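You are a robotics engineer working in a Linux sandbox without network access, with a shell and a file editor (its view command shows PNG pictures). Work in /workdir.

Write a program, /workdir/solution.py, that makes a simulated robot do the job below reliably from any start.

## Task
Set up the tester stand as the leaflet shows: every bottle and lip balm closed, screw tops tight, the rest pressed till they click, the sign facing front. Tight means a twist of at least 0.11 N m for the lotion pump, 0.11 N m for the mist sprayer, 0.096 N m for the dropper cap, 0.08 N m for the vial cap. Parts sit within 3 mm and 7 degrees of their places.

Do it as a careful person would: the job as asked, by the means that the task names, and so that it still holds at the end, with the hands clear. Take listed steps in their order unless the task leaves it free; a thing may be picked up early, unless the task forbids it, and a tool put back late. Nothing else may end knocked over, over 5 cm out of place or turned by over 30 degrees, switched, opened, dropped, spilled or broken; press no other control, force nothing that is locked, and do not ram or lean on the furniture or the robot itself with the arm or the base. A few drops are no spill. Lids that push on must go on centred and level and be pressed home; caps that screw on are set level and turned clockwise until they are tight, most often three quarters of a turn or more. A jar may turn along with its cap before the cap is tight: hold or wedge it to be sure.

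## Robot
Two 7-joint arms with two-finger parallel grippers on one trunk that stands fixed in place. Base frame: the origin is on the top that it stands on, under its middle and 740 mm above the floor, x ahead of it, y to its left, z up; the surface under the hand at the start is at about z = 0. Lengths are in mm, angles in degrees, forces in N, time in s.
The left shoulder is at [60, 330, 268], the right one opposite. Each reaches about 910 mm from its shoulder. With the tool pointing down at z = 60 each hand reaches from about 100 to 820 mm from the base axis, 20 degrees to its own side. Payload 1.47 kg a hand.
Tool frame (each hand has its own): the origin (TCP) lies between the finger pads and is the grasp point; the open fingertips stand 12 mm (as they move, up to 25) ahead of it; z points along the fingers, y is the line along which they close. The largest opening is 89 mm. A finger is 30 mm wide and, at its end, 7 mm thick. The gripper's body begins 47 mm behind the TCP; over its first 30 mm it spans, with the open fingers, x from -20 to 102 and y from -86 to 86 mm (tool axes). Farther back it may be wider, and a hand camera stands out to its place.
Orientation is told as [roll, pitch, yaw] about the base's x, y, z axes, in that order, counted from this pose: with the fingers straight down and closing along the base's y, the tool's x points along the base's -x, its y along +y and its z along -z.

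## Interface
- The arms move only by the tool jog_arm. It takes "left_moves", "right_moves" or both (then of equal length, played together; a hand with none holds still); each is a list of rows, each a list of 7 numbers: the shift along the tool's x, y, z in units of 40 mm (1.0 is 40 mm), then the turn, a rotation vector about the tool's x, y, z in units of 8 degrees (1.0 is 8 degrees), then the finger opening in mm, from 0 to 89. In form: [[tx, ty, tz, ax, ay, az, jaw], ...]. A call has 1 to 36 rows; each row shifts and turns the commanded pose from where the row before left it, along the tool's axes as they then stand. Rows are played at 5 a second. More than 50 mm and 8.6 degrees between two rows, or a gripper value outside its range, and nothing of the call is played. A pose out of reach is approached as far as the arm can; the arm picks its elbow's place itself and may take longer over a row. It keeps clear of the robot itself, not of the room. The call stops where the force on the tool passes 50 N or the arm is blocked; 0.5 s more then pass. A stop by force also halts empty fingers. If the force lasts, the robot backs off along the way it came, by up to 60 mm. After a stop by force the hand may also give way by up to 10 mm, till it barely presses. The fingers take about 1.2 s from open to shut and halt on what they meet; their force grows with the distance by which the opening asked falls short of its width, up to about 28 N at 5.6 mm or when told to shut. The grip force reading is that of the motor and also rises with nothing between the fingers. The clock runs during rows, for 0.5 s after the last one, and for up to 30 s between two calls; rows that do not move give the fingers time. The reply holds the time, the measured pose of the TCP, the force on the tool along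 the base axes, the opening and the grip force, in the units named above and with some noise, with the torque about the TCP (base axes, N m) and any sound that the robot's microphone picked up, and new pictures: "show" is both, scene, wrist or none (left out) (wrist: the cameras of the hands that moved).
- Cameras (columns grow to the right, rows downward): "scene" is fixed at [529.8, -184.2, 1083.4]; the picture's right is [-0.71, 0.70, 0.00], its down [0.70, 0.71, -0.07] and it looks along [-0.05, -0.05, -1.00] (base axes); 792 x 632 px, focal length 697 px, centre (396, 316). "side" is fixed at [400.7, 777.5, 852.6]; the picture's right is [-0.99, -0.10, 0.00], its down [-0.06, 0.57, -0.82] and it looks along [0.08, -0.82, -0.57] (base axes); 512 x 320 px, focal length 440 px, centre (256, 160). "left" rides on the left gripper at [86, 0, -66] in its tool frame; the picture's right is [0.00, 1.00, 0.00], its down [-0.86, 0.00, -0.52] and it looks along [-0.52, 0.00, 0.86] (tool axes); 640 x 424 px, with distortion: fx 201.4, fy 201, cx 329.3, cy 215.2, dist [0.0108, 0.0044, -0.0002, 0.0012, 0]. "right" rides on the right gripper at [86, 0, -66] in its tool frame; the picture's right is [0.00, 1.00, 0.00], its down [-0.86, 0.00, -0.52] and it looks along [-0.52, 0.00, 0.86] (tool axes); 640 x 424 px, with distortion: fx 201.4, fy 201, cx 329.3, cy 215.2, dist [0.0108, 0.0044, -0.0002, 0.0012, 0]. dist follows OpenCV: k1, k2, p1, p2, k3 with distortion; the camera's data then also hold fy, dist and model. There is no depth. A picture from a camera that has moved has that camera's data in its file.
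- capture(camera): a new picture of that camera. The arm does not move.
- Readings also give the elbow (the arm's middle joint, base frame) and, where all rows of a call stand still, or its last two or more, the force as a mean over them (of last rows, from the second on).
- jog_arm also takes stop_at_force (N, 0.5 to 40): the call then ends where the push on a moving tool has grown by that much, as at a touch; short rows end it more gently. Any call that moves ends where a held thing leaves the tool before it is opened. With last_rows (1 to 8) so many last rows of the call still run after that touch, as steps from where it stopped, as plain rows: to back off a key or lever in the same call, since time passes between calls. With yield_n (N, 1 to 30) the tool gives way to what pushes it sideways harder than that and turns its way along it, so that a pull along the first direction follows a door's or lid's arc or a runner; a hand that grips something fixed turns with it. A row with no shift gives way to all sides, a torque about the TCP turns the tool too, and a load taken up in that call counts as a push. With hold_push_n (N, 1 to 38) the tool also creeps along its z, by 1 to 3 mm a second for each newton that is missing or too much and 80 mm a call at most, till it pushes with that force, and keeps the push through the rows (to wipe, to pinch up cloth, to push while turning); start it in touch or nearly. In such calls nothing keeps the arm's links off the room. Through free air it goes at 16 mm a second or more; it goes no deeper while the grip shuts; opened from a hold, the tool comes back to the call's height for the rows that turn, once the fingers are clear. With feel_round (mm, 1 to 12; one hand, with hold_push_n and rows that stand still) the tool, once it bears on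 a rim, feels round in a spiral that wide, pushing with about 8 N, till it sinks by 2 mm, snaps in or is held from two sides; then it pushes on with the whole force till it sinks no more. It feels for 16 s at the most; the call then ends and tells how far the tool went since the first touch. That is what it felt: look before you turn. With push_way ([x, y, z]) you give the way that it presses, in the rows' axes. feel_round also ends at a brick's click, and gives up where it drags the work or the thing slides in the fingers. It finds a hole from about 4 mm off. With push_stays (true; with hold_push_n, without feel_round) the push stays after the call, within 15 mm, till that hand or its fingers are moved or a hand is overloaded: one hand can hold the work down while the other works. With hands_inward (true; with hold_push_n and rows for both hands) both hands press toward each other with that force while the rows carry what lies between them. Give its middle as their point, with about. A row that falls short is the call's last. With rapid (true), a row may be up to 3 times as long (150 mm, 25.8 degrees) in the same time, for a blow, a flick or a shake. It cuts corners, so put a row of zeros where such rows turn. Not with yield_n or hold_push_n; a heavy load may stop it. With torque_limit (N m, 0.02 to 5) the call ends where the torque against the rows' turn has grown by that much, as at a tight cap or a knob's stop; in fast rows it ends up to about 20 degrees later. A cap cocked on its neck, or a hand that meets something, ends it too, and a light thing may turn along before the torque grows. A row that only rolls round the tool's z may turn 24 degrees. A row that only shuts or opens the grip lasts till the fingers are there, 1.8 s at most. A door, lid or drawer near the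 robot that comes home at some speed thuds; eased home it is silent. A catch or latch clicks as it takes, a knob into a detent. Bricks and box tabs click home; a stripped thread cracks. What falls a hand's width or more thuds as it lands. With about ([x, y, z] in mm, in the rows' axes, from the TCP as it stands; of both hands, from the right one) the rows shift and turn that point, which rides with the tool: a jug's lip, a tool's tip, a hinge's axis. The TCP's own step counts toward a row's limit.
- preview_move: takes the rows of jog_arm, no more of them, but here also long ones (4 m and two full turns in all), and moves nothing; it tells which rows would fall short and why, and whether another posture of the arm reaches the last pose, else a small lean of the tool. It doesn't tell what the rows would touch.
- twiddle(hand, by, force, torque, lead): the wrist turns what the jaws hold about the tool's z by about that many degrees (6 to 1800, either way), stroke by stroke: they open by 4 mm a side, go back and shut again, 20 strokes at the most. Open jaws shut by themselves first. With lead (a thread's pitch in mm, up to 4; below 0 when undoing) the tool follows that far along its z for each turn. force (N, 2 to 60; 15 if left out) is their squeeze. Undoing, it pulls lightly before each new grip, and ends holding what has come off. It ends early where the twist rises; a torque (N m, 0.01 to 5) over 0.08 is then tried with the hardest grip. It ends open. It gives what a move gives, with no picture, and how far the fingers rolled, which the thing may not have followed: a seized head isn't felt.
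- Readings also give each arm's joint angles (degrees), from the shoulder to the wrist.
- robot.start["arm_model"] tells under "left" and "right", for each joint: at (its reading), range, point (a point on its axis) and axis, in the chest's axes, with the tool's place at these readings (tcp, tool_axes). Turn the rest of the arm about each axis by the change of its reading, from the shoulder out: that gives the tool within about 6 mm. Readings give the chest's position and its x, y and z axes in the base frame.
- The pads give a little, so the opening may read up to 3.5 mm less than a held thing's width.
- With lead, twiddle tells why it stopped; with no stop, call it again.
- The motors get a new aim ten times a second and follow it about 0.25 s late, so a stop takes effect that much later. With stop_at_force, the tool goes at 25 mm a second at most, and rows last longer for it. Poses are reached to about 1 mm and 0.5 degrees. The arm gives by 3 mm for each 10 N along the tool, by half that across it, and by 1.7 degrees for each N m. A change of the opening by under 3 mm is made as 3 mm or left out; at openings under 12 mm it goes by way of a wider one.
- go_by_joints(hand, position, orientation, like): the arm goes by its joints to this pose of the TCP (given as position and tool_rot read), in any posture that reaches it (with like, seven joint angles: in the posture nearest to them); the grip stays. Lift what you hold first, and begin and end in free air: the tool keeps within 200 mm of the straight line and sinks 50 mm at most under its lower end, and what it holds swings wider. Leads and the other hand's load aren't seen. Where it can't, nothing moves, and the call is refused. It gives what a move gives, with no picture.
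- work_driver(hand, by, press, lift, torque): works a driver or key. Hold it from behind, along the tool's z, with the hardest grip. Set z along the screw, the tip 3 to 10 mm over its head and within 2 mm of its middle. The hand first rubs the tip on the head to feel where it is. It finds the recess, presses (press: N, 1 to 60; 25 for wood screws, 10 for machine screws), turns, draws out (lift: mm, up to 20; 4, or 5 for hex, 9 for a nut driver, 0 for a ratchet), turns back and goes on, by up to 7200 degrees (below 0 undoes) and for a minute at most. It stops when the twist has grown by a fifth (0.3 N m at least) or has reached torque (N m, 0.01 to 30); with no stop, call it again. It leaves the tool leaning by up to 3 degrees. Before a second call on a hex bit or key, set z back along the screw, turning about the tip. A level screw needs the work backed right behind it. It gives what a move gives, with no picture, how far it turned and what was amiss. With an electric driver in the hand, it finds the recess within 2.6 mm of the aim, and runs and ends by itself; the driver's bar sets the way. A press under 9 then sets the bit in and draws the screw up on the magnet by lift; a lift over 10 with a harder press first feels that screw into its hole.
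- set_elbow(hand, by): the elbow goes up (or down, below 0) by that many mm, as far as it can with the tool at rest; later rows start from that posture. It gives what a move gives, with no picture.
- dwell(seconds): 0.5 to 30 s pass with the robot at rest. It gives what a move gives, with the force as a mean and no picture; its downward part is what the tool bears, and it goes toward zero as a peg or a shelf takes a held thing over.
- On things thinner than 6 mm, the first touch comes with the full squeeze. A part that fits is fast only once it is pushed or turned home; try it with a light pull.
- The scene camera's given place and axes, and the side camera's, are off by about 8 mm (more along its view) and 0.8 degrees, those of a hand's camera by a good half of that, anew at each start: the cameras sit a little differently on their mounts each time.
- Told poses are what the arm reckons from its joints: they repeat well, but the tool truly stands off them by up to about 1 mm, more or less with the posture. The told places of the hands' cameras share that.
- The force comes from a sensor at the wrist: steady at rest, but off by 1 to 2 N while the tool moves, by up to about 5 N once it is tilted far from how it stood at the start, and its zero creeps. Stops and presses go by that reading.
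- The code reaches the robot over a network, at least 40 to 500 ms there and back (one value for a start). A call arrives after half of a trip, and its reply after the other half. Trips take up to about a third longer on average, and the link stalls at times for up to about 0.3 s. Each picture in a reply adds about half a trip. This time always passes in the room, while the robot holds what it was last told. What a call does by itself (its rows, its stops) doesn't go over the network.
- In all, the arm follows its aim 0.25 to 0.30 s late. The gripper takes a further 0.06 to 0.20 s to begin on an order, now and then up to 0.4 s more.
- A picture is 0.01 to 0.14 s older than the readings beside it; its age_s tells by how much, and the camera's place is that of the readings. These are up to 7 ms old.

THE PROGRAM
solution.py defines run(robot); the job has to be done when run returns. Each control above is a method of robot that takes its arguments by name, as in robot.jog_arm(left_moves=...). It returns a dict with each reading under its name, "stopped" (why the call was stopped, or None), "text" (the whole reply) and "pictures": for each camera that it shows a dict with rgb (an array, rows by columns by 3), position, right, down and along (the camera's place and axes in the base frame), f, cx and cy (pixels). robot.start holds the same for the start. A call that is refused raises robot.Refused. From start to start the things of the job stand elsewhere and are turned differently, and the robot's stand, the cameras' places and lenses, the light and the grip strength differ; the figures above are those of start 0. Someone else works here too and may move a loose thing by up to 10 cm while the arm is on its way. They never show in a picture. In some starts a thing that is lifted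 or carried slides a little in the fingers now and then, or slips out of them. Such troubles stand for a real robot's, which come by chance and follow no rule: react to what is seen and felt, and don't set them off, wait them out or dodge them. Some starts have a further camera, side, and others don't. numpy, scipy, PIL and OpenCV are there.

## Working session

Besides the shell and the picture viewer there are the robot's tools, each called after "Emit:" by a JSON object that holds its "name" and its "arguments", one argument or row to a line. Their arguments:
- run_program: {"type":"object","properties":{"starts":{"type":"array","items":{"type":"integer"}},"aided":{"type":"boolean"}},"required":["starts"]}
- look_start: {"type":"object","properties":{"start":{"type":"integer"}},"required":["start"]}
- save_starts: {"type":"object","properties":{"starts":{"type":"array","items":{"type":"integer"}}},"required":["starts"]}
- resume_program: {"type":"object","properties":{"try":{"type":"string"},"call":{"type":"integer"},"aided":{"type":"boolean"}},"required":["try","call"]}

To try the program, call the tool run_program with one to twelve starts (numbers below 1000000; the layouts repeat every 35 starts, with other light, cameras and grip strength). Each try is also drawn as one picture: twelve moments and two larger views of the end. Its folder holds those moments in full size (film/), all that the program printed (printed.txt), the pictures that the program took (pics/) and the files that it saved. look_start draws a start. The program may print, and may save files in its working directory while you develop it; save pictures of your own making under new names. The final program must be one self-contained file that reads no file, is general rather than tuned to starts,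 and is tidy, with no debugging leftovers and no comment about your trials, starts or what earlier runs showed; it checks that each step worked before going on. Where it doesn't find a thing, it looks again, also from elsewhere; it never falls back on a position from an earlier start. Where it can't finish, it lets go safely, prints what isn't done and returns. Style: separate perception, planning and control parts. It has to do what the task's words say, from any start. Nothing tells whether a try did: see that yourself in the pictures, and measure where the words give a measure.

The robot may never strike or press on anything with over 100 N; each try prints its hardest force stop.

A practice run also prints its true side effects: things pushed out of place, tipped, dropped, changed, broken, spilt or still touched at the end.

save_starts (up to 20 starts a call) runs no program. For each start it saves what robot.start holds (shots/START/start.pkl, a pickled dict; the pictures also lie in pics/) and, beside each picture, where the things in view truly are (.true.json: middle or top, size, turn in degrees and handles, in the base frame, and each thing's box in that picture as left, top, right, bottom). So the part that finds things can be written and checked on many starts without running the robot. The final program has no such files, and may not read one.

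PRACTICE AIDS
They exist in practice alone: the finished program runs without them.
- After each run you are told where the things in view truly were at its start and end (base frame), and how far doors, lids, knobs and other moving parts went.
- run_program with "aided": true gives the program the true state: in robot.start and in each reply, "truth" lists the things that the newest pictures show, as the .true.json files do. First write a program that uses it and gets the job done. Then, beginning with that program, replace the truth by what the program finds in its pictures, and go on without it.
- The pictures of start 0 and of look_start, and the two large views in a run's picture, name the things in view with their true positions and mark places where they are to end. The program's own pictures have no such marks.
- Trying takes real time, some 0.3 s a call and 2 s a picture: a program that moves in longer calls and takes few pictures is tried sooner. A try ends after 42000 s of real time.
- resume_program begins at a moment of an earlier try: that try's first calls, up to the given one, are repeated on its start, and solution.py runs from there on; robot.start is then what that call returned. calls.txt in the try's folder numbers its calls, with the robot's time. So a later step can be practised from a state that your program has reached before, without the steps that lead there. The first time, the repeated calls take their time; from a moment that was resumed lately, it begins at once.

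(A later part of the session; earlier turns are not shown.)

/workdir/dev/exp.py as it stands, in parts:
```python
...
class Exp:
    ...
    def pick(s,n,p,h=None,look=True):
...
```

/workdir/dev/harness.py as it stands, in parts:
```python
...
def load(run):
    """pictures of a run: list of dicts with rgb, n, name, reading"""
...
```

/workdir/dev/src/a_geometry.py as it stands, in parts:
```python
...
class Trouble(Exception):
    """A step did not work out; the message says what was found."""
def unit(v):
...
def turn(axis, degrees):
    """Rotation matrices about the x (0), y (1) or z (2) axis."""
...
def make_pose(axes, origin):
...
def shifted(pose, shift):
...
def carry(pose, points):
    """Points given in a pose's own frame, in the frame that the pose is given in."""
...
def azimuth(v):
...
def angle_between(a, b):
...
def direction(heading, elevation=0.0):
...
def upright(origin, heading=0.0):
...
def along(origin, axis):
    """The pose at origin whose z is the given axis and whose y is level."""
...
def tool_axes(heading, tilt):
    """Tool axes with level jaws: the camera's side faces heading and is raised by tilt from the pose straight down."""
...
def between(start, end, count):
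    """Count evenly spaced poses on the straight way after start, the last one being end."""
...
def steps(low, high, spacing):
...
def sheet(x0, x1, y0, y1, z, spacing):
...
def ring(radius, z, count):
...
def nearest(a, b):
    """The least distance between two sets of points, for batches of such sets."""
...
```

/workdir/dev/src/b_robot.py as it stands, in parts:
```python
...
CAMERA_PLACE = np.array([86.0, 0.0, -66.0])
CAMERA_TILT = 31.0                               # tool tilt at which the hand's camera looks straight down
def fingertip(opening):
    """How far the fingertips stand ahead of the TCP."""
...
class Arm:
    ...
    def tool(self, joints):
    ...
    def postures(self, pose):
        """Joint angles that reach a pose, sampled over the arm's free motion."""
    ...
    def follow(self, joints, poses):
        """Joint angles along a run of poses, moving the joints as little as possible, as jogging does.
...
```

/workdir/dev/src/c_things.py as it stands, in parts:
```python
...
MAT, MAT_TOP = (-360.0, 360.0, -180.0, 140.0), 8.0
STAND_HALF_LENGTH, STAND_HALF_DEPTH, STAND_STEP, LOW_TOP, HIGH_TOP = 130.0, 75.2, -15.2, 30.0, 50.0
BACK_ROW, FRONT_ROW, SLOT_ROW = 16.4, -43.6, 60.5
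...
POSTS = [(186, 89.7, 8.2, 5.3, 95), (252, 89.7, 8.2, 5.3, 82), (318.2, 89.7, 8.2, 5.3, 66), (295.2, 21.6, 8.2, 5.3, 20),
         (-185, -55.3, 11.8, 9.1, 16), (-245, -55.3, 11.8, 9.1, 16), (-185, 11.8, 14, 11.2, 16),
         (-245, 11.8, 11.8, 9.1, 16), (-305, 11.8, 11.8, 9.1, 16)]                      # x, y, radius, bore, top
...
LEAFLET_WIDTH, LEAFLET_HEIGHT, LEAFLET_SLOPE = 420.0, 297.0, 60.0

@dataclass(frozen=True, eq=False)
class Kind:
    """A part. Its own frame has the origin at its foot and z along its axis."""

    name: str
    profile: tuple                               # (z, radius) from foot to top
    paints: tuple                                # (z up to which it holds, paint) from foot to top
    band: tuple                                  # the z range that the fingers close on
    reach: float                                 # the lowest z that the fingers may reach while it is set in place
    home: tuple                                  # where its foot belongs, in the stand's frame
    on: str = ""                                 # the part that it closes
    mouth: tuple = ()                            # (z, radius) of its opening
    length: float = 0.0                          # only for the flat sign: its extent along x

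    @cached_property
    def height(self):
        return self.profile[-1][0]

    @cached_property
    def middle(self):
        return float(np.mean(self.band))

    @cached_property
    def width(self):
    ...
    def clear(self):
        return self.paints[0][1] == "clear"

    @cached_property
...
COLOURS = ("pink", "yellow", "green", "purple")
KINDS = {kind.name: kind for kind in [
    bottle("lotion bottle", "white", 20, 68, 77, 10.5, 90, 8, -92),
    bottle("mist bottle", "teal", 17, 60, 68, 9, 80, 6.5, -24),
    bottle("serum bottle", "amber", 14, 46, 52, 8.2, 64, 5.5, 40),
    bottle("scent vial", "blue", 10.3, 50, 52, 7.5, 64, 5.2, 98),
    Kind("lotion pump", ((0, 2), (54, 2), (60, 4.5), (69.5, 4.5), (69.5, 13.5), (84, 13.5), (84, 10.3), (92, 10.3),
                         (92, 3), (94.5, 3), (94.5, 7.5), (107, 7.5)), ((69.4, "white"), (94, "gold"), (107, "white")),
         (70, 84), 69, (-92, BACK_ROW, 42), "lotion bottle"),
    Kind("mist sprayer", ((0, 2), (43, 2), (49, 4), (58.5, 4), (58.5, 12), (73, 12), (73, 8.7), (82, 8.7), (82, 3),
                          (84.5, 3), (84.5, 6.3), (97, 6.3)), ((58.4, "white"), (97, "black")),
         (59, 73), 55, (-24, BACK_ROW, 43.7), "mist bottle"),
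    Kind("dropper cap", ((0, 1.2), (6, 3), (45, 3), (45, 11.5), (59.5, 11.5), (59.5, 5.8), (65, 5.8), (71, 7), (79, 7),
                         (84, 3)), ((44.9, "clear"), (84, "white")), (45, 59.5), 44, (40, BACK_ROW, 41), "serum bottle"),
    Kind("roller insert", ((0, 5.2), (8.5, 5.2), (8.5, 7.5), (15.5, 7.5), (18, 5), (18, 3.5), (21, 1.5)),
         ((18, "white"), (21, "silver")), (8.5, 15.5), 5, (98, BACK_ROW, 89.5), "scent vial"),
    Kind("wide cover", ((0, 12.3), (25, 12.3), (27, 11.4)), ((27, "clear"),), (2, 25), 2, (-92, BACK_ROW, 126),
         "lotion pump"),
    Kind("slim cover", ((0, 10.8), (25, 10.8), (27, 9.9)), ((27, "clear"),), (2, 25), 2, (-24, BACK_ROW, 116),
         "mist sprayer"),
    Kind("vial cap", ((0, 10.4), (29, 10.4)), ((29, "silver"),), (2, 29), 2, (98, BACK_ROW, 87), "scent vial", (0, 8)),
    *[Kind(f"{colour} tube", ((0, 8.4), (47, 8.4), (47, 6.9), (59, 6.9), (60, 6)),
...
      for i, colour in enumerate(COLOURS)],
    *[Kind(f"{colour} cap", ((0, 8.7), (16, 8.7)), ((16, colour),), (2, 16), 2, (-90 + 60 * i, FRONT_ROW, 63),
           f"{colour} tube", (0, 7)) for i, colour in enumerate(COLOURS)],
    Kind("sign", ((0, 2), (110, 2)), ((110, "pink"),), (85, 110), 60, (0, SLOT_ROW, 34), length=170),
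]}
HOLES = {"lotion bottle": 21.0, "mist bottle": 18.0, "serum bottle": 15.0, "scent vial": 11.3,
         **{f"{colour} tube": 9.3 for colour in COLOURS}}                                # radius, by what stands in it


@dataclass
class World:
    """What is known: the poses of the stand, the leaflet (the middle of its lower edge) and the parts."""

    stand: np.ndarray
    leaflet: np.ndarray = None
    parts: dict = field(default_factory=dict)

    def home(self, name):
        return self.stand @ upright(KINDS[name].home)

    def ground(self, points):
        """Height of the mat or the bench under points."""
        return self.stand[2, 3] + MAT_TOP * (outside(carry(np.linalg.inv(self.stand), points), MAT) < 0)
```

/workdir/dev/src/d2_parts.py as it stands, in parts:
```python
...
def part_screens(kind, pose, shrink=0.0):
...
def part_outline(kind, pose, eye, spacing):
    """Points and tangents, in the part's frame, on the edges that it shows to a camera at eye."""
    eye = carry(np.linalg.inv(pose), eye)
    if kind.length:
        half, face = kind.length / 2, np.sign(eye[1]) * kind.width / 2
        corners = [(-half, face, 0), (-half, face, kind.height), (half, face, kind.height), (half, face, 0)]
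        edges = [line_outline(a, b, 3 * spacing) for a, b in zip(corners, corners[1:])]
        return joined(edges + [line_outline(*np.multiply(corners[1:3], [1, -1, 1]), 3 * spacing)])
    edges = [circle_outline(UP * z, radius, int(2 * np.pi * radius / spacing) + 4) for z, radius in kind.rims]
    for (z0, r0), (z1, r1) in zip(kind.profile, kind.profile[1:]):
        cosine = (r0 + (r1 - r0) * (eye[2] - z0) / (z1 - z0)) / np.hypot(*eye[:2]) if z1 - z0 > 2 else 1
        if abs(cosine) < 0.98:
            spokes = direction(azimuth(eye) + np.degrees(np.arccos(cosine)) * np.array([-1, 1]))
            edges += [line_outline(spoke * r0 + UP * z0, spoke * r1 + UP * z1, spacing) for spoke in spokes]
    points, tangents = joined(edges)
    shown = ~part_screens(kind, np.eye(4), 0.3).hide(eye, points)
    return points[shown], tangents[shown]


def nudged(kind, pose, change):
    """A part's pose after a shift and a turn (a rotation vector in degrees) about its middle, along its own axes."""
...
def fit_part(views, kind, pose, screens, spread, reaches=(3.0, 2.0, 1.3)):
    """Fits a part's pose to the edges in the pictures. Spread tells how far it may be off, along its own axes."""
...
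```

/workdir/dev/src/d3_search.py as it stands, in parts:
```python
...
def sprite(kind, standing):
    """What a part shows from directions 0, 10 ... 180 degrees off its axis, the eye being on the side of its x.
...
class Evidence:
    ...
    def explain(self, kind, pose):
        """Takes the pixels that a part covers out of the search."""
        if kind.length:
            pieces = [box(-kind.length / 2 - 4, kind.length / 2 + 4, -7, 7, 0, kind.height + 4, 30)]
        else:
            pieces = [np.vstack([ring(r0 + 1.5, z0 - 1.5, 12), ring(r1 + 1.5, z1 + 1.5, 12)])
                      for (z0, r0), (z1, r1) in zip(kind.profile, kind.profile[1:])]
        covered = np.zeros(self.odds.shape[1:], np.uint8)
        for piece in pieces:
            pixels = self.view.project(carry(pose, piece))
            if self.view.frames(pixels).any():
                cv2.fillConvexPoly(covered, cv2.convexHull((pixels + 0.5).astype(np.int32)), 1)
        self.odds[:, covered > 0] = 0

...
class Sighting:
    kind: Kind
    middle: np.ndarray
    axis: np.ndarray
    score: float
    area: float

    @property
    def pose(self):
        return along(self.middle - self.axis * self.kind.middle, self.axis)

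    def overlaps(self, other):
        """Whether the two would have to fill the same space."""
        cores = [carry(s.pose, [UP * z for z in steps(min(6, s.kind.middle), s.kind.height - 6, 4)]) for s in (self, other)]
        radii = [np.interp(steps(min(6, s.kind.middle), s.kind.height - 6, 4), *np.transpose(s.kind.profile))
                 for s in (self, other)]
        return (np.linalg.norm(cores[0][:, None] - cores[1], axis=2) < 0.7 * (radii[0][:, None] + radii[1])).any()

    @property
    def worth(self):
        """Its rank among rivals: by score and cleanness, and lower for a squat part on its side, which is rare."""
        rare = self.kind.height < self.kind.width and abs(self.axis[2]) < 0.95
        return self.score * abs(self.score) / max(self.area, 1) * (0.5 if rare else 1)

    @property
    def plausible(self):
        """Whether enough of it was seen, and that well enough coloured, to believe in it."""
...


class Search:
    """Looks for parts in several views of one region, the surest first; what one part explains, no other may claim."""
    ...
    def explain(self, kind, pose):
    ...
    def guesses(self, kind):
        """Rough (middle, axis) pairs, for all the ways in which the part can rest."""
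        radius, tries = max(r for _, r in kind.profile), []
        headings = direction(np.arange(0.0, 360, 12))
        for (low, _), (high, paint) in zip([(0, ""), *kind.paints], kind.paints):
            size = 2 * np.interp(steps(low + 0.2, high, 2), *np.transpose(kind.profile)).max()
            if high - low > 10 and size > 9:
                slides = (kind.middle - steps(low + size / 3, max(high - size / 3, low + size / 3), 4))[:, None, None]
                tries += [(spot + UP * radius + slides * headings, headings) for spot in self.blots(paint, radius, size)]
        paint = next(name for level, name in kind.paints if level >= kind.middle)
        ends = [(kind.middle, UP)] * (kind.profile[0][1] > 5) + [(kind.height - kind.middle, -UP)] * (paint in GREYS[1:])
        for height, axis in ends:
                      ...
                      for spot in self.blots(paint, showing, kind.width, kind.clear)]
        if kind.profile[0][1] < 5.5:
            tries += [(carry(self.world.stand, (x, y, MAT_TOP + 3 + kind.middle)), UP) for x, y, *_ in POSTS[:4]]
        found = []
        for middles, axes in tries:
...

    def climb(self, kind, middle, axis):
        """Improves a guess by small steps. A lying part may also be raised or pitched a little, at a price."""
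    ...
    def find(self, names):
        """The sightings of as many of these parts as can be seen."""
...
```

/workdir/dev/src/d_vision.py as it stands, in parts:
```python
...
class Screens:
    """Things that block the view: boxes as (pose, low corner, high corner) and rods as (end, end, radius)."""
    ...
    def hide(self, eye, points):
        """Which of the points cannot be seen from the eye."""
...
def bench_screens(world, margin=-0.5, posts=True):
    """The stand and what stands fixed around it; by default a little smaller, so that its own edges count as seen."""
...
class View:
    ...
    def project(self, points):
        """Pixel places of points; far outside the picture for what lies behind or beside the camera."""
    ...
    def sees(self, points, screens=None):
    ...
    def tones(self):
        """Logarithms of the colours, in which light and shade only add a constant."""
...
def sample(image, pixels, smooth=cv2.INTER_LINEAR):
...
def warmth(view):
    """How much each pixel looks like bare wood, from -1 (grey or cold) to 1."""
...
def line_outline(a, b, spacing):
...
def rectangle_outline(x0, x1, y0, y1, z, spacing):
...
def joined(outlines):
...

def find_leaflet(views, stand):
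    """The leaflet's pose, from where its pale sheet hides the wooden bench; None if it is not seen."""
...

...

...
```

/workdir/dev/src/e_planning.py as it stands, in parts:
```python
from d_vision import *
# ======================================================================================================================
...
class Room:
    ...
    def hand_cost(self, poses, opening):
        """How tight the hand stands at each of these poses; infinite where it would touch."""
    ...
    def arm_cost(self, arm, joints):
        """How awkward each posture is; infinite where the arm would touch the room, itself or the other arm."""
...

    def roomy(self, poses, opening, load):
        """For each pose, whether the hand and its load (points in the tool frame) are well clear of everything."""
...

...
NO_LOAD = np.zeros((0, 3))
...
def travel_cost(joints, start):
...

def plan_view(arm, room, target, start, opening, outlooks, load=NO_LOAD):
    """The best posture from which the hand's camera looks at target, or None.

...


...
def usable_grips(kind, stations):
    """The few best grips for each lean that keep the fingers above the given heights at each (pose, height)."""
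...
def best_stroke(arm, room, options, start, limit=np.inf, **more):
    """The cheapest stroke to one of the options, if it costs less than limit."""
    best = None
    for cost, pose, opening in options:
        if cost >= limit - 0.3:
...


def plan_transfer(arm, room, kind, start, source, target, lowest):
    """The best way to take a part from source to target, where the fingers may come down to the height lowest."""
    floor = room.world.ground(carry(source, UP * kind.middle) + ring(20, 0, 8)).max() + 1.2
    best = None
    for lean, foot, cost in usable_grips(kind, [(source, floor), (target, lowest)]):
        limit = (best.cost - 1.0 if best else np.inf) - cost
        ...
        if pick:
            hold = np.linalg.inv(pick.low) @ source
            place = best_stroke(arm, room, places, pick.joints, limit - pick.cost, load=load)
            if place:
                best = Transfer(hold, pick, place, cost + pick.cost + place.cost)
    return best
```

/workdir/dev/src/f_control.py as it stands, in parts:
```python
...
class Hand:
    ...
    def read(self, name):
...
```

View /workdir/pics/m.png

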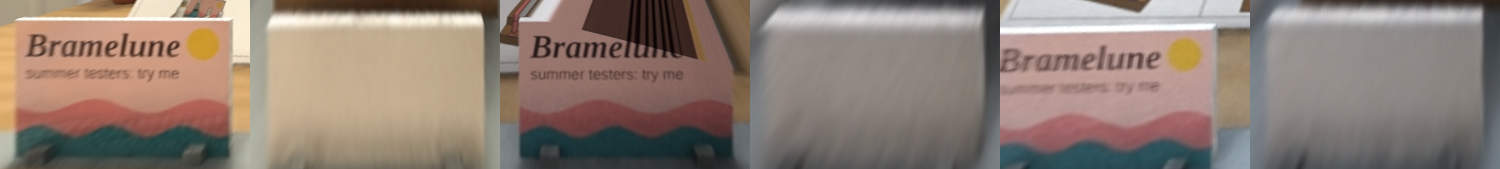

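```bash
cd /workdir/dev
python - <<'E'
s=open('src/d_vision.py').read()
a=s.index('def find_leaflet')
s=s[:a]+'''def find_board(views, maps, stand, width, height, slope, start, searches):
    """The pose (the middle of its lower edge) of a board that is low in the maps and has high values around it.

    Its lower edge counts if it leans, else its upper edge. searches: (spans, spacings, step across the edge), from
    coarse to fine, for its place along the stand's x and y and its heading.
    """
    half, level, low, high = (width / 2, 0, 0, 150) if slope < 90 else (width / 2, height, 55, height)
    edges = [((-half, level), (half, level), (0, -1 if level else 1)),
             ((-half, low), (-half, high), (1, 0)), ((half, low), (half, high), (-1, 0))]
    rims = [line_outline((*a, 3), (*b, 3), width / 30)[0] for a, b, _ in edges]
    inward = np.vstack([np.tile((*way, 0), (len(rim), 1)) for rim, (_, _, way) in zip(rims, edges)])

    def scores(poses, step):
        total = np.zeros(len(poses))
        for sign in (1, -1):
            points = carry(poses.astype(np.float32), (np.vstack(rims) + sign * step * inward) @ turn(0, slope).T)
            for view, values in zip(views, maps):
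                seen = view.sees(points.reshape(-1, 3)).reshape(points.shape[:2])
                total -= sign * (sample(values, view.project(points)) * seen).sum(1)
        return total

    best, rest = np.array([*start, 0.0]), UP * MAT_TOP * (slope == 90)
    for spans, spacings, step in searches:
        tries = best + np.stack(np.meshgrid(*[steps(-a, a, b) for a, b in zip(spans, spacings)]), -1).reshape(-1, 3)
        score = scores(stand @ upright(tries * [1, 1, 0] + rest, tries[:, 2]), step)
        best = tries[score.argmax()]
    return stand @ upright(best * [1, 1, 0] + rest, best[2]) if score.max() > 25 else None


def find_leaflet(views, stand):
    """The leaflet's pose, from where its pale sheet hides the wooden bench; None if it is not seen."""
    return find_board(views, [warmth(view) for view in views], stand, LEAFLET_WIDTH, LEAFLET_HEIGHT, LEAFLET_SLOPE,
                      (0, 230), [((200, 100, 21), (16, 8, 3), 9), ((16, 8, 3), (2, 2, 0.75), 3)])


def find_sign(views, stand):
    """The pose of the sign where it stands behind the stand, from its pink face; None if it is not seen."""
    not_pink = [np.clip((0.03 - cv2.blur(view.tones(), (3, 3)) @ np.float32([1, -2, 1])) / 0.05, -1, 1) for view in views]
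    return find_board(views, not_pink, stand, KINDS["sign"].length, KINDS["sign"].height, 90, (0, 150),
                      [((110, 72, 40), (11, 8, 8), 8), ((11, 8, 8), (2, 2, 1.5), 3)])
'''
open('src/d_vision.py','w').write(s)
E
cat > t3.py <<'E'
from v4 import *
for r in (0,2,12,20,21):
    D=DS(f'020_start{r}');V=[v for v in D.survey if v.name!='scene'];t=time.time();p=find_sign(V,D.world.stand);t1=time.time()-t
    f=fit_part(V,KINDS['sign'],p,bench_screens(D.world),np.array([4,4,.5,1.5,.3,3]),(4,3,2,1.3));l=find_leaflet(V,D.world.stand)
    print(round(t1,1),(D.inv@p)[:3,3],azimuth((D.inv@p)[:3,0]).round(1),(D.inv@f.pose)[:3,3],azimuth((D.inv@f.pose)[:3,0]).round(1),round(f.share,2),(D.inv@l)[:2,3],(D.inv@D.world.leaflet)[:2,3])
E
python t3.py
```

```text
0.8 [ -1. 120.   8.] 0.7 [ -0.1 120.2   7.8] -0.0 0.88 [ 34. 238.] [ 34. 238.]
0.8 [ -1. 122.   8.] -0.7 [ -0.6 122.    8. ] -1.3 0.48 [  4. 244.] [  4. 244.]
0.6 [ -1. 122.   8.] 0.7 [  0.4 121.6   8.2] 1.2 0.59 [ 18. 186.] [ 18. 188.]
0.7 [ -1. 122.   8.] -0.7 [ -0.3 121.3   7.8] -0.7 0.56 [-28. 266.] [-26. 268.]
0.8 [  1. 122.   8.] 0.7 [  0.3 122.    8. ] 1.3 0.48 [-18. 210.] [-18. 212.]
```

```bash
cd /workdir/dev; python - <<'E'
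s=open('src/c_things.py').read()
a=s.index('@dataclass(frozen=True, eq=False)');b=s.index('    @cached_property\n    def height')
s=s[:a]+'''@dataclass(frozen=True, eq=False)
class Kind:
    """A part. Its own frame has the origin at its foot and z along its axis."""

    name: str
    profile: tuple                               # (z, radius) from foot to top
    paints: tuple                                # (z up to which it holds, paint) from foot to top
    band: tuple                                  # the z range that the fingers close on
    reach: float                                 # the lowest z that the fingers may reach while it is set in place
    home: tuple                                  # where its foot belongs, in the stand's frame
    on: str = ""                                 # the part that it closes
    travel: float = 0.0                          # how far it is screwed or pressed down from where it first rests
    twist: float = 0.0                           # N m that make it tight; 0 if it has no thread
    mouth: tuple = ()                            # (z, radius) of its opening
    length: float = 0.0                          # only for the flat sign: its extent along x

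'''+s[b:]
a=s.index('    Kind("lotion pump"');b=s.index('HOLES = ')
s=s[:a]+'''    Kind("lotion pump", ((0, 2), (54, 2), (60, 4.5), (69.5, 4.5), (69.5, 13.5), (84, 13.5), (84, 10.3), (92, 10.3),
                         (92, 3), (94.5, 3), (94.5, 7.5), (107, 7.5)), ((69.4, "white"), (94, "gold"), (107, "white")),
         (70, 84), 67, (-92, BACK_ROW, 42), "lotion bottle", 6.2, 0.11),
    Kind("mist sprayer", ((0, 2), (43, 2), (49, 4), (58.5, 4), (58.5, 12), (73, 12), (73, 8.7), (82, 8.7), (82, 3),
                          (84.5, 3), (84.5, 6.3), (97, 6.3)), ((58.4, "white"), (97, "black")),
         (59, 73), 55, (-24, BACK_ROW, 43.7), "mist bottle", 6.2, 0.11),
    Kind("dropper cap", ((0, 1.2), (6, 3), (45, 3), (45, 11.5), (59.5, 11.5), (59.5, 5.8), (65, 5.8), (71, 7), (79, 7),
                         (84, 3)), ((44.9, "clear"), (84, "white")),
         (45, 59.5), 42, (40, BACK_ROW, 41), "serum bottle", 6.2, 0.096),
    Kind("roller insert", ((0, 5.2), (8.5, 5.2), (8.5, 7.5), (15.5, 7.5), (18, 5), (18, 3.5), (21, 1.5)),
         ((18, "white"), (21, "silver")), (8.5, 15.5), 7, (98, BACK_ROW, 89.5), "scent vial", 2.3),
    Kind("wide cover", ((0, 12.3), (25, 12.3), (27, 11.4)), ((27, "clear"),),
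         (2, 25), 2, (-92, BACK_ROW, 126), "lotion pump", 2.3),
    Kind("slim cover", ((0, 10.8), (25, 10.8), (27, 9.9)), ((27, "clear"),),
         (2, 25), 2, (-24, BACK_ROW, 116), "mist sprayer", 2.3),
    Kind("vial cap", ((0, 10.4), (29, 10.4)), ((29, "silver"),),
         (2, 29), 2, (98, BACK_ROW, 87), "roller insert", 6.2, 0.08, mouth=(0, 8)),
    *[Kind(f"{colour} tube", ((0, 8.4), (47, 8.4), (47, 6.9), (59, 6.9), (60, 6)),
           ((0.5, colour), (7, "white"), (59.1, colour), (60, "white")), (25, 47), 20, (-90 + 60 * i, FRONT_ROW, 16))
      for i, colour in enumerate(COLOURS)],
    *[Kind(f"{colour} cap", ((0, 8.7), (16, 8.7)), ((16, colour),),
           (2, 16), 2, (-90 + 60 * i, FRONT_ROW, 63.3), f"{colour} tube", 2.2, mouth=(0, 7))
      for i, colour in enumerate(COLOURS)],
    Kind("sign", ((0, 2), (110, 2)), ((110, "pink"),), (85, 110), 60, (0, SLOT_ROW, 34), length=170),
]}                                               # in the leaflet's order
'''+s[b:]
s=s.replace('''        return self.paints[0][1] == "clear"
''','''        return self.paints[-1][1] == "clear"

    @cached_property
    def stands(self):
        """Whether it can stand on its foot without a holder."""
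        return self.profile[0][1] > 5
''')
s=s.replace('''    parts: dict = field(default_factory=dict)

    def home(self, name):
        return self.stand @ upright(KINDS[name].home)
''','''    parts: dict = field(default_factory=dict)
    seated: set = field(default_factory=set)     # the parts that sit in the stand
    missing: set = field(default_factory=set)    # the parts that were not seen where they were thought to be

    def home(self, name):
        """Where a part belongs: on the part that it closes if that is seated, else by the stand's measures."""
        kind = KINDS[name]
        if kind.on in self.seated:
            return shifted(self.parts[kind.on], UP * (kind.home[2] - KINDS[kind.on].home[2]))
        return self.stand @ upright(kind.home)

    def middle(self, name):
        return carry(self.parts[name], UP * KINDS[name].middle)

    def others(self, *names):
        return [(name, pose) for name, pose in self.parts.items() if name not in names]
''')
open('src/c_things.py','w').write(s)

s=open('src/d3_search.py').read()
s=s.replace("[(kind.middle, UP)] * (kind.profile[0][1] > 5)","[(kind.middle, UP)] * kind.stands").replace("if kind.profile[0][1] < 5.5:","if kind.profile[0][1] < 5.5:")
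s=s.replace('''    @property
    def plausible(self):
        """Whether enough of it was seen, and that well enough coloured, to believe in it."""
        return self.area > 0.35 * sprite(self.kind, abs(self.axis[2]) > 0.95)[2].min() and self.score > 0.6 * self.area
''','''    @property
    def in_view(self):
        return self.area > 0.35 * sprite(self.kind, abs(self.axis[2]) > 0.95)[2].min()

    @property
    def plausible(self):
        """Whether enough of it was seen, and that clearly enough, to believe in it."""
        return self.in_view and self.score > 0.6 * self.area
''')
open('src/d3_search.py','w').write(s)

s=open('src/d2_parts.py').read()
s=s.replace('''        corners = [(-half, face, 0), (-half, face, kind.height), (half, face, kind.height), (half, face, 0)]
        edges = [line_outline(a, b, 3 * spacing) for a, b in zip(corners, corners[1:])]
        return joined(edges + [line_outline(*np.multiply(corners[1:3], [1, -1, 1]), 3 * spacing)])
''','''        sides = [line_outline((x, face, 14), (x, face, kind.height), 3 * spacing) for x in (-half, half)]
        ends = [line_outline((x, -1, kind.height), (x, 1, kind.height), spacing / 3) for x in (-half, half)]
        return joined([*sides, *ends, rectangle_outline(-half, half, -face, face, kind.height, 3 * spacing)])
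''')
s+='''

def best_fit(views, kind, pose, screens, spread, changes):
    """Fits a part from several changes of a pose, and returns the fit that most edges agree with."""
    fits = [fit_part(views, kind, nudged(kind, pose, np.array(change, float)), screens, spread) for change in changes]
    return max(fits, key=lambda fit: fit.share)


def world_screens(world, *without):
    """Everything on the bench but the named parts."""
    return sum((part_screens(KINDS[name], pose) for name, pose in world.others(*without)), bench_screens(world))
'''
open('src/d2_parts.py','w').write(s)
E
cat > src/d4_judge.py <<'E'
from d3_search import *
# ======================================================================================================================
# PERCEPTION: keeping track of the parts
# ======================================================================================================================

# How far a pose may be off, along and about the part's own axes; the x of a lying part is upright.
STANDING_SPREAD = np.array([3, 3, 0.8, 0.5, 0.5, 0.1])
LYING_SPREAD = np.array([2, 3, 3, 6, 6, 0.1])
SIGN_SPREAD = np.array([3, 3, 0.8, 1.5, 0.3, 2])
SEATED_SPREAD = np.array([1.5, 1.5, 0.8, 1, 1, 0.1])
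HELD_SPREAD = np.array([1.5, 1, 1.5, 1, 2, 0.3])


def is_lying(pose):
    return abs(pose[2, 2]) < 0.95


def spread_of(kind, pose):
    return SIGN_SPREAD if kind.length else LYING_SPREAD if is_lying(pose) else STANDING_SPREAD


def flipped(kind, pose):
    """The pose of a part that fills the same space the other way round."""
    return along(carry(pose, UP * kind.height), -pose[:3, 2])


def shade_of_end(views, kind, pose, screens):
    """How bright the end face at a part's foot looks beside its side; None if no view shows that end."""
    found = []
    face = carry(pose, np.vstack([ring(radius, 0, 10) for radius in (2, 4.5)]))
    for view in views:
        if angle_between(view.eye - pose[:3, 3], -pose[:3, 2]) < 72 and view.sees(face, screens).mean() > 0.7:
            side = view.project(carry(pose, kind.skin(3)))
            green = view.tones()[..., 1]
            found.append(np.median(sample(green, view.project(face))) - np.percentile(sample(green, side), 70))
    return np.mean(found) if found else None


def mouth_to_foot(views, kind, pose, screens):
    """The pose of a shiny cap, turned round if need be so that its foot is the end that shows a dark bore."""
    poses = [pose, flipped(kind, pose)]
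    tones = [shade_of_end(views, kind, each, screens) for each in poses]
    return poses[int(np.argmin([-0.55 if tone is None else tone for tone in tones]))]


def exact_pose(views, world, sighting):
    """A sighted part's pose from its edges, with the question settled which end is which."""
    kind, pose = sighting.kind, sighting.pose
    screens, spread = world_screens(world, kind.name), spread_of(kind, pose)
    if not is_lying(pose):
        return fit_part(views, kind, pose, screens, spread).pose
    pitches = [(0, 0, 0, 0, angle, 0) for angle in ((0, -20, 20) if kind.height < 35 else (0,))]
    fit = best_fit(views, kind, pose, screens, spread, pitches)
    if kind.clear:
        reverse = kind.name in world.parts and world.parts[kind.name][:3, 2] @ fit.pose[:3, 2] < 0
        return flipped(kind, fit.pose) if reverse else fit.pose
    if kind.paints[0][1] == "silver":
        return mouth_to_foot(views, kind, fit.pose, screens)
    if kind.height < 35:
        rival = best_fit(views, kind, flipped(kind, pose), screens, spread, pitches)
        fit = max(fit, rival, key=lambda each: each.share)
    return fit.pose


def take_stock(views, world, wanted=(), centre=None, radius=np.inf):
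    """Brings the poses of the loose parts up to date, and searches afresh for the wanted ones and the missing ones."""
    loose = [name for name in KINDS if name not in world.seated and name != "sign"]
    search = Search(views, world, world.others(*loose), centre, radius)
    found, unsure = {}, [name for name in loose if name in world.parts and name not in wanted]
    for _ in range(2):
        for name in unsure:
            sighting = search.climb(KINDS[name], world.middle(name), world.parts[name][:3, 2])
            if sighting.plausible:
                found[name] = sighting
                search.explain(sighting.kind, sighting.pose)
        unsure = [name for name in unsure if name not in found]
    for name in unsure:
        there = search.sighting(KINDS[name], world.middle(name), world.parts[name][:3, 2])
        if there.area > 2 * sprite(there.kind, False)[2].min() and there.score < 0:
            world.missing.add(name)
    moved_away = {name: sighting for name, sighting in found.items() if sighting.score > 1.5 * sighting.area
                  and np.linalg.norm(sighting.middle - world.middle(name)) > 5}
    fresh = search.find([name for name in loose if name in (*wanted, *world.missing) and name not in found])
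    fresh = {name: s for name, s in fresh.items() if name in wanted or s.score > 1.5 * s.area}
    world.missing = (world.missing | set(wanted)) - {*found, *fresh}
    world.parts.update({name: sighting.pose for name, sighting in fresh.items() if name not in world.parts})
    for name, sighting in {**moved_away, **fresh}.items():
        world.parts[name] = exact_pose(views, world, sighting)


def sign_pose(views, world, pose):
    """The sign's pose from its edges, or None if it is not about where it was thought to be."""
    fit = best_fit(views, KINDS["sign"], pose, world_screens(world, "sign"), SIGN_SPREAD,
                   [(0, y, 0, 0, 0, 0) for y in (0, -2.5, 2.5)])
    return fit.pose if fit.share > 0.4 else None


def between_jaws(kind, local):
    """How a part, given in the tool frame, lies once the jaws have centred it."""
    middle, axis = carry(local, UP * kind.middle) * [1, 0, 1], unit(local[:3, 2] * [1, 0, 1])
    across = np.array([0, np.sign(local[1, 1]) if kind.length else 1.0, 0])
    return make_pose(np.c_[np.cross(across, axis), across, axis], middle - axis * kind.middle)


def fit_hold(view, kind, tool, hold, spread=HELD_SPREAD):
    """A held part's pose in the tool frame. Where it is not as thought, it may have slid or swung between the jaws."""
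    fit = fit_part([view], kind, tool @ hold, Screens(), spread)
    if fit.share < 0.6 and not kind.length:
        slips = [(x, 0, z, 0, lean, 0) for x in (-4, 0, 4) for z in (-8, -4, 0, 4, 8) for lean in (-10, 0, 10)]
        rival = best_fit([view], kind, tool @ hold, Screens(), HELD_SPREAD * 2, slips)
        fit = rival if rival.share > fit.share + 0.15 else fit
    return replace(fit, pose=np.linalg.inv(tool) @ fit.pose)
E
python - <<'E'
s=open('/workdir/dev/src/e_planning.py').read()
s=s.replace("from d_vision import *","from d4_judge import *")
a=s.index('def plan_view');b=s.index('# ====',a)
s=s[:a]+'''def plan_view(arm, room, start, opening, points, sight, distance, screens):
    """The best posture from which the hand's camera sees the points, from about that direction and distance."""
    heading, tilt, far = (a.ravel() for a in np.meshgrid(np.arange(0.0, 360, 15), CAMERA_TILT + np.arange(-36, 50, 12),
                                                         distance * np.array([1, 1.12, 1.3, 1.5, 1.8, 2.2])))
    axes = tool_axes(heading, tilt)
    sights = axes @ turn(1, -CAMERA_TILT)[:, 2]
    eyes = points.mean(0) - far[:, None] * sights
    poses = make_pose(axes, eyes - axes @ CAMERA_PLACE)
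    costs = 0.08 * angle_between(sights, sight) + 0.035 * (far - distance)
    clear = np.flatnonzero(room.roomy(poses, opening, NO_LOAD))
    best, limit = None, np.inf
    for i in clear[np.argsort(costs[clear])]:
        if costs[i] > limit - 0.7:
            break
        extra = costs[i] + 10 * screens.hide(eyes[i], points).mean()
        joints = arm.postures(poses[i]) if extra < limit - 0.7 else []
        if len(joints):
            cost = room.arm_cost(arm, joints) + travel_cost(joints, start) + extra
            if cost.min() < limit:
                best, limit = joints[cost.argmin()], cost.min()
    return best


def plan_rest(arm, room, start, places):
    """The best posture with the hand pointing about down at one of the places."""
    poses = [make_pose(tool_axes(heading, 10.0), place) for place in places for heading in np.arange(0.0, 360, 45)]
    joints = np.vstack([np.zeros((0, 7))] + [arm.postures(pose) for pose in poses])
    cost = room.arm_cost(arm, joints) + travel_cost(joints, start)
    return joints[cost.argmin()] if np.isfinite(cost).any() else None


def jog_is_free(arm, room, start, poses, opening, load):
    """Whether the arm can follow the poses from its posture without hand, load or links touching anything."""
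    track, kept = arm.follow(start[None], poses)
    return (kept[0] and np.isfinite(room.arm_cost(arm, track[0])).all() and room.clears(poses, load).all()
            and np.isfinite(room.hand_cost(poses, opening)).all())


def plan_peeks(arm, room, start, hover, opening, load, points, screens_at):
    """Two poses near hover, the farther one first, from which the hand's camera sees the points past its load."""
    forward, options = unit(hover[:3, 0] * [1, 1, 0]), []
    for height, ahead in ((h, a) for h in (3, 18, 35, 60) for a in (0, -18, 18, -36, 36)):
        pose = shifted(hover, UP * height + forward * ahead)
        if np.isfinite(room.hand_cost(pose[None], opening)[0]) and room.clears(pose[None], load)[0]:
            eye = carry(pose, CAMERA_PLACE)
            hidden = screens_at(pose).hide(eye, points).mean()
            options.append((6 * hidden + 0.015 * np.linalg.norm(eye - points.mean(0)), pose, eye - points.mean(0)))
    pairs = [(a[0] + b[0] + 0.2 * max(20 - angle_between(a[2], b[2]), 0), a[1], b[1])
             for a in options for b in options if np.linalg.norm(a[2]) >= np.linalg.norm(b[2])]
    for _, *poses in sorted(pairs, key=lambda pair: pair[0])[:30]:
        way = np.vstack([between(a, b, 3) for a, b in zip([arm.tool(start), *poses], poses)])
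        track, kept = arm.follow(start[None], way)
        if kept[0] and np.isfinite(room.arm_cost(arm, track[0])).all():
            return poses
    return [hover]


'''+s[b:]
s=s.replace('''    def roomy(self, poses, opening, load):''','''    def clears(self, poses, load):
        """For each pose, whether a load (points in the tool frame) stays above everything."""
        return self.kept(carry(poses.astype(np.float32), load), self.maps) > 1

    def roomy(self, poses, opening, load):''')
s=s.replace('''            hold = np.linalg.inv(pick.low) @ source
            place = best_stroke(arm, room, places, pick.joints, limit - pick.cost, load=load)
''','''            hold = np.linalg.inv(pick.low) @ source
            facing = [o for o in places if (o[1] @ hold)[:3, 0] @ target[:3, 0] > 0 or not kind.length]
            place = best_stroke(arm, room, facing, pick.joints, limit - pick.cost, load=load)
''')
s=s.replace('''    if kind.length:
        return azimuth(pose[:3, 0]) + np.array([0.0, 180.0]), np.zeros(2)''','''    if kind.length:
        return azimuth(pose[:3, 0]) + np.array([0.0, 180.0]), np.zeros(2)''')
s=s.replace('''    floor = room.world.ground(carry(source, UP * kind.middle) + ring(20, 0, 8)).max() + 1.2
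    best = None
    for lean, foot, cost in usable_grips(kind, [(source, floor), (target, lowest)]):''','''    best = None
    for lean, foot, cost in usable_grips(kind, [(source, floor_at(room.world, kind, source)), (target, lowest)]):''')
s=s.replace('''def plan_transfer(''','''def floor_at(world, kind, pose):
    """How low the fingers may come beside a loose part."""
    return world.ground(carry(pose, UP * kind.middle) + ring(20, 0, 8)).max() + 1.2


def plan_transfer(''')
s+='''

def resting_place(world, name):
    """Where a part comes to rest when it is set in place, before it is screwed or pressed home."""
    return shifted(world.home(name), UP * KINDS[name].travel)


def plan_setting(arm, room, name, start, source):
    target = resting_place(room.world, name)
    return plan_transfer(arm, room, KINDS[name], start, source, target, target[2, 3] + KINDS[name].reach)


def tool_for(low, hold, target, keep_heading):
    """The tool pose nearest to low that brings a held part to target."""
    if keep_heading:
        return target @ np.linalg.inv(hold)
    axis = (low @ hold)[:3, 2]
    swing = unit(np.cross(axis, target[:3, 2])) * np.radians(angle_between(axis, target[:3, 2]))
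    axes = Rotation.from_rotvec(swing).as_matrix() @ low[:3, :3]
    return make_pose(axes, target[:3, 3] - axes @ hold[:3, 3])


# ======================================================================================================================
# PLANNING: screwing, pressing, and moving parts to where they can be taken
# ======================================================================================================================


def pointing_down(fingertips, opening):
    """Tool poses, one for each 10 degrees of heading clockwise, that put the fingertips at a point."""
    return make_pose(tool_axes(np.arange(0.0, -360, -10), 0.0), fingertips + UP * fingertip(opening))


def plan_turning(arm, room, kind, pose, start):
    """A stroke down to a screw top, and the angle by which the hand is free to turn it in one go."""
    opening = round(kind.width + 9)
    poses = pointing_down(carry(pose, UP * max(kind.band[0] + 3, kind.band[1] - 18)), kind.width)
    cost = room.hand_cost(shifted(poses, -UP * min(kind.travel, 2.0)), opening)
    for arc in (180, 120, 90, 60, 40):
        worst = np.max([np.roll(cost, -k) for k in range(arc // 10 + 1)], 0)
        options = [(worst[i], poses[i], opening) for i in np.argsort(worst) if worst[i] < (6 if arc > 60 else 30)]
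        stroke = best_stroke(arm, room, options, start, turn_by=arc)
        if stroke:
            return stroke, arc
    raise Trouble(f"there is no room to turn the {kind.name}")


def plan_pressing(arm, room, kind, pose, start):
    """A stroke that ends with the shut fingertips on a part's top."""
    poses = pointing_down(carry(pose, UP * kind.height), 0)
    cost = room.hand_cost(shifted(poses, -UP * kind.travel), 0)
    stroke = best_stroke(arm, room, [(cost[i], poses[i], 0) for i in np.argsort(cost) if np.isfinite(cost[i])], start)
    if not stroke:
        raise Trouble(f"there is no room to press the {kind.name}")
    return stroke


def free_spots(world, name, near):
    """Points on the mat with room around them, the roomiest and nearest first."""
    spots = carry(world.stand, sheet(MAT[0] + 30, MAT[1] - 30, MAT[2] + 30, MAT[3] - 30, MAT_TOP, 15))
    stand = sheet(-STAND_HALF_LENGTH, STAND_HALF_LENGTH, -STAND_HALF_DEPTH, STAND_HALF_DEPTH, 0, 12)
    posts = [ring(radius, 0, 6) + [x, y, 0] for x, y, radius, *_ in POSTS]
    things = np.vstack([carry(world.stand, np.vstack([stand, *posts])),
                        *[carry(pose, KINDS[other].skin(12)) for other, pose in world.others(name)]])
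    room = np.linalg.norm(spots[:, None, :2] - things[:, :2], axis=2).min(1)
    merit = np.minimum(room, 70) - 0.04 * np.linalg.norm(spots - near, axis=1)
    chosen = []
    for i in np.argsort(-merit):
        if room[i] > 30 and all(np.linalg.norm(spots[i] - other) > 60 for other in chosen):
            chosen.append(spots[i])
    return chosen, things


def ways_to_leave(world, name, spot, things):
    """Poses in which a part can be left at a spot: upright if it can stand, or lying clear of other things."""
    kind, radius = KINDS[name], max(r for _, r in KINDS[name].profile)
    poses = [upright(spot)] if kind.profile[0][1] > 8 else []
    for axis in direction(azimuth(world.stand[:3, 0]) + np.arange(0.0, 360, 45)):
        pose = along(spot + UP * radius - axis * kind.middle, axis)
        skin = carry(pose, kind.skin(12))
        if nearest(skin[:, :2], things[:, :2]) > 15 and world.ground(skin).min() > spot[2] - 1:
            poses.append(pose)
    return poses


def plan_staging(arm, room, name, start, worth_having):
    """A transfer of a part to a free spot on the mat, and the pose that it gets there; None if there is none.

    worth_having(pose) gives the cost of going on from such a pose.
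    """
    world, kind, best, limit = room.world, KINDS[name], None, np.inf
    source = world.parts[name]
    spots, things = free_spots(world, name, world.middle(name))
    for spot in spots[:7]:
        for pose in ways_to_leave(world, name, spot, things):
            transfer = plan_transfer(arm, room, kind, start, source, pose, floor_at(world, kind, pose))
            cost = transfer.cost + worth_having(pose) if transfer and transfer.cost < limit else np.inf
            if cost < limit:
                best, limit = (transfer, pose), cost
        if limit < 25:
            break
    return best
'''
open('/workdir/dev/src/e_planning.py','w').write(s)
E
cat dry.py; grep -rh "heard" ../runs/*/out.txt | cut -c1-260 | head -5
```

```text
"""Development only: python dry.py RUN runs solution.py on a kinematic stand-in from the end of that run."""
import sys,os,runpy,re;sys.path.insert(0,'/workdir/dev')
from harness import *
from b_robot import *
class Fake:
    class Refused(Exception):pass
    def __init__(s,q):
        s.q=q;s.w={'left':45.,'right':45.};s.arm={h:Arm(h) for h in q};s.start=s.rd()
    def rd(s):
        r={'t':0,'stopped':None,'text':'','pictures':{}}
        for h in s.q:
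            T=s.arm[h].tool(s.q[h]);r.update({h+'_position':T[:3,3],h+'_tool_rot':Rotation.from_matrix(T[:3,:3]@tool_axes(180.,0.).T).as_euler('xyz',degrees=True),h+'_joint angles':s.q[h],h+'_grip_width':s.w[h],h+'_grip_force':0,h+'_contact_force':[0,0,0],h+'_moment':[0,0,0]})
        return r
    def go_by_joints(s,hand,position,orientation,like): s.q[hand]=np.array(like);return s.rd()
    def dwell(s,**k):return s.rd()
    def twiddle(s,**k):return s.rd()
    def capture(s,camera):return{'pictures':{camera:{}}}
    def jog_arm(s,**k):
        for h in s.q:
            if h+'_moves' not in k:continue
            T=s.arm[h].tool(s.q[h]);P=[];assert 1<=len(k[h+'_moves'])<=36
            for r in k[h+'_moves']:
                r=np.array(r);assert np.linalg.norm(r[:3])*40<=50 and np.linalg.norm(r[3:6])*8<=(24 if np.abs(r[:5]).max()<1e-6 else 8.6),r
                T=T@make_pose(Rotation.from_rotvec(r[3:6]*8,degrees=True).as_matrix(),r[:3]*40);P.append(T);s.w[h]=r[6] or 20
            tr,ok=s.arm[h].follow(s.q[h][None],P);s.q[h]=tr[0,-1]
            if not ok[0] or s.arm[h].slack(tr).min()<0:print('!!! jog leaves the reach',s.q[h])
        return s.rd()
if __name__=='__main__':
    r=load(sys.argv[1]);r=[p for p in r if p['n']<=(int(sys.argv[2]) if len(sys.argv)>2 else 1e9)][-1]['reading'];os.chdir('/tmp')
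    try: runpy.run_path('/workdir/solution.py')['run'](Fake({h:np.array(r[h+'_joint angles']) for h in('left','right')}))
    finally:
        sys.stdout=sys.__stdout__;print(''.join(l[:200].rstrip()+'\n' for l in open('out.txt') if not l.startswith('#')))
#48 143s R jog1  p[482.1,-239.1,99.3] r[-0,0,170] F[0.1,0.1,-0.3] M[-0.010,0.010,0.000] w34.3 g0 heard: thud
#92 193s R jog3  p[567.3,-323.2,103.6] r[0,1,-180] F[-1.1,0.4,20.1] M[-0.040,0.050,0.020] w0.0 g22 heard: snap
```

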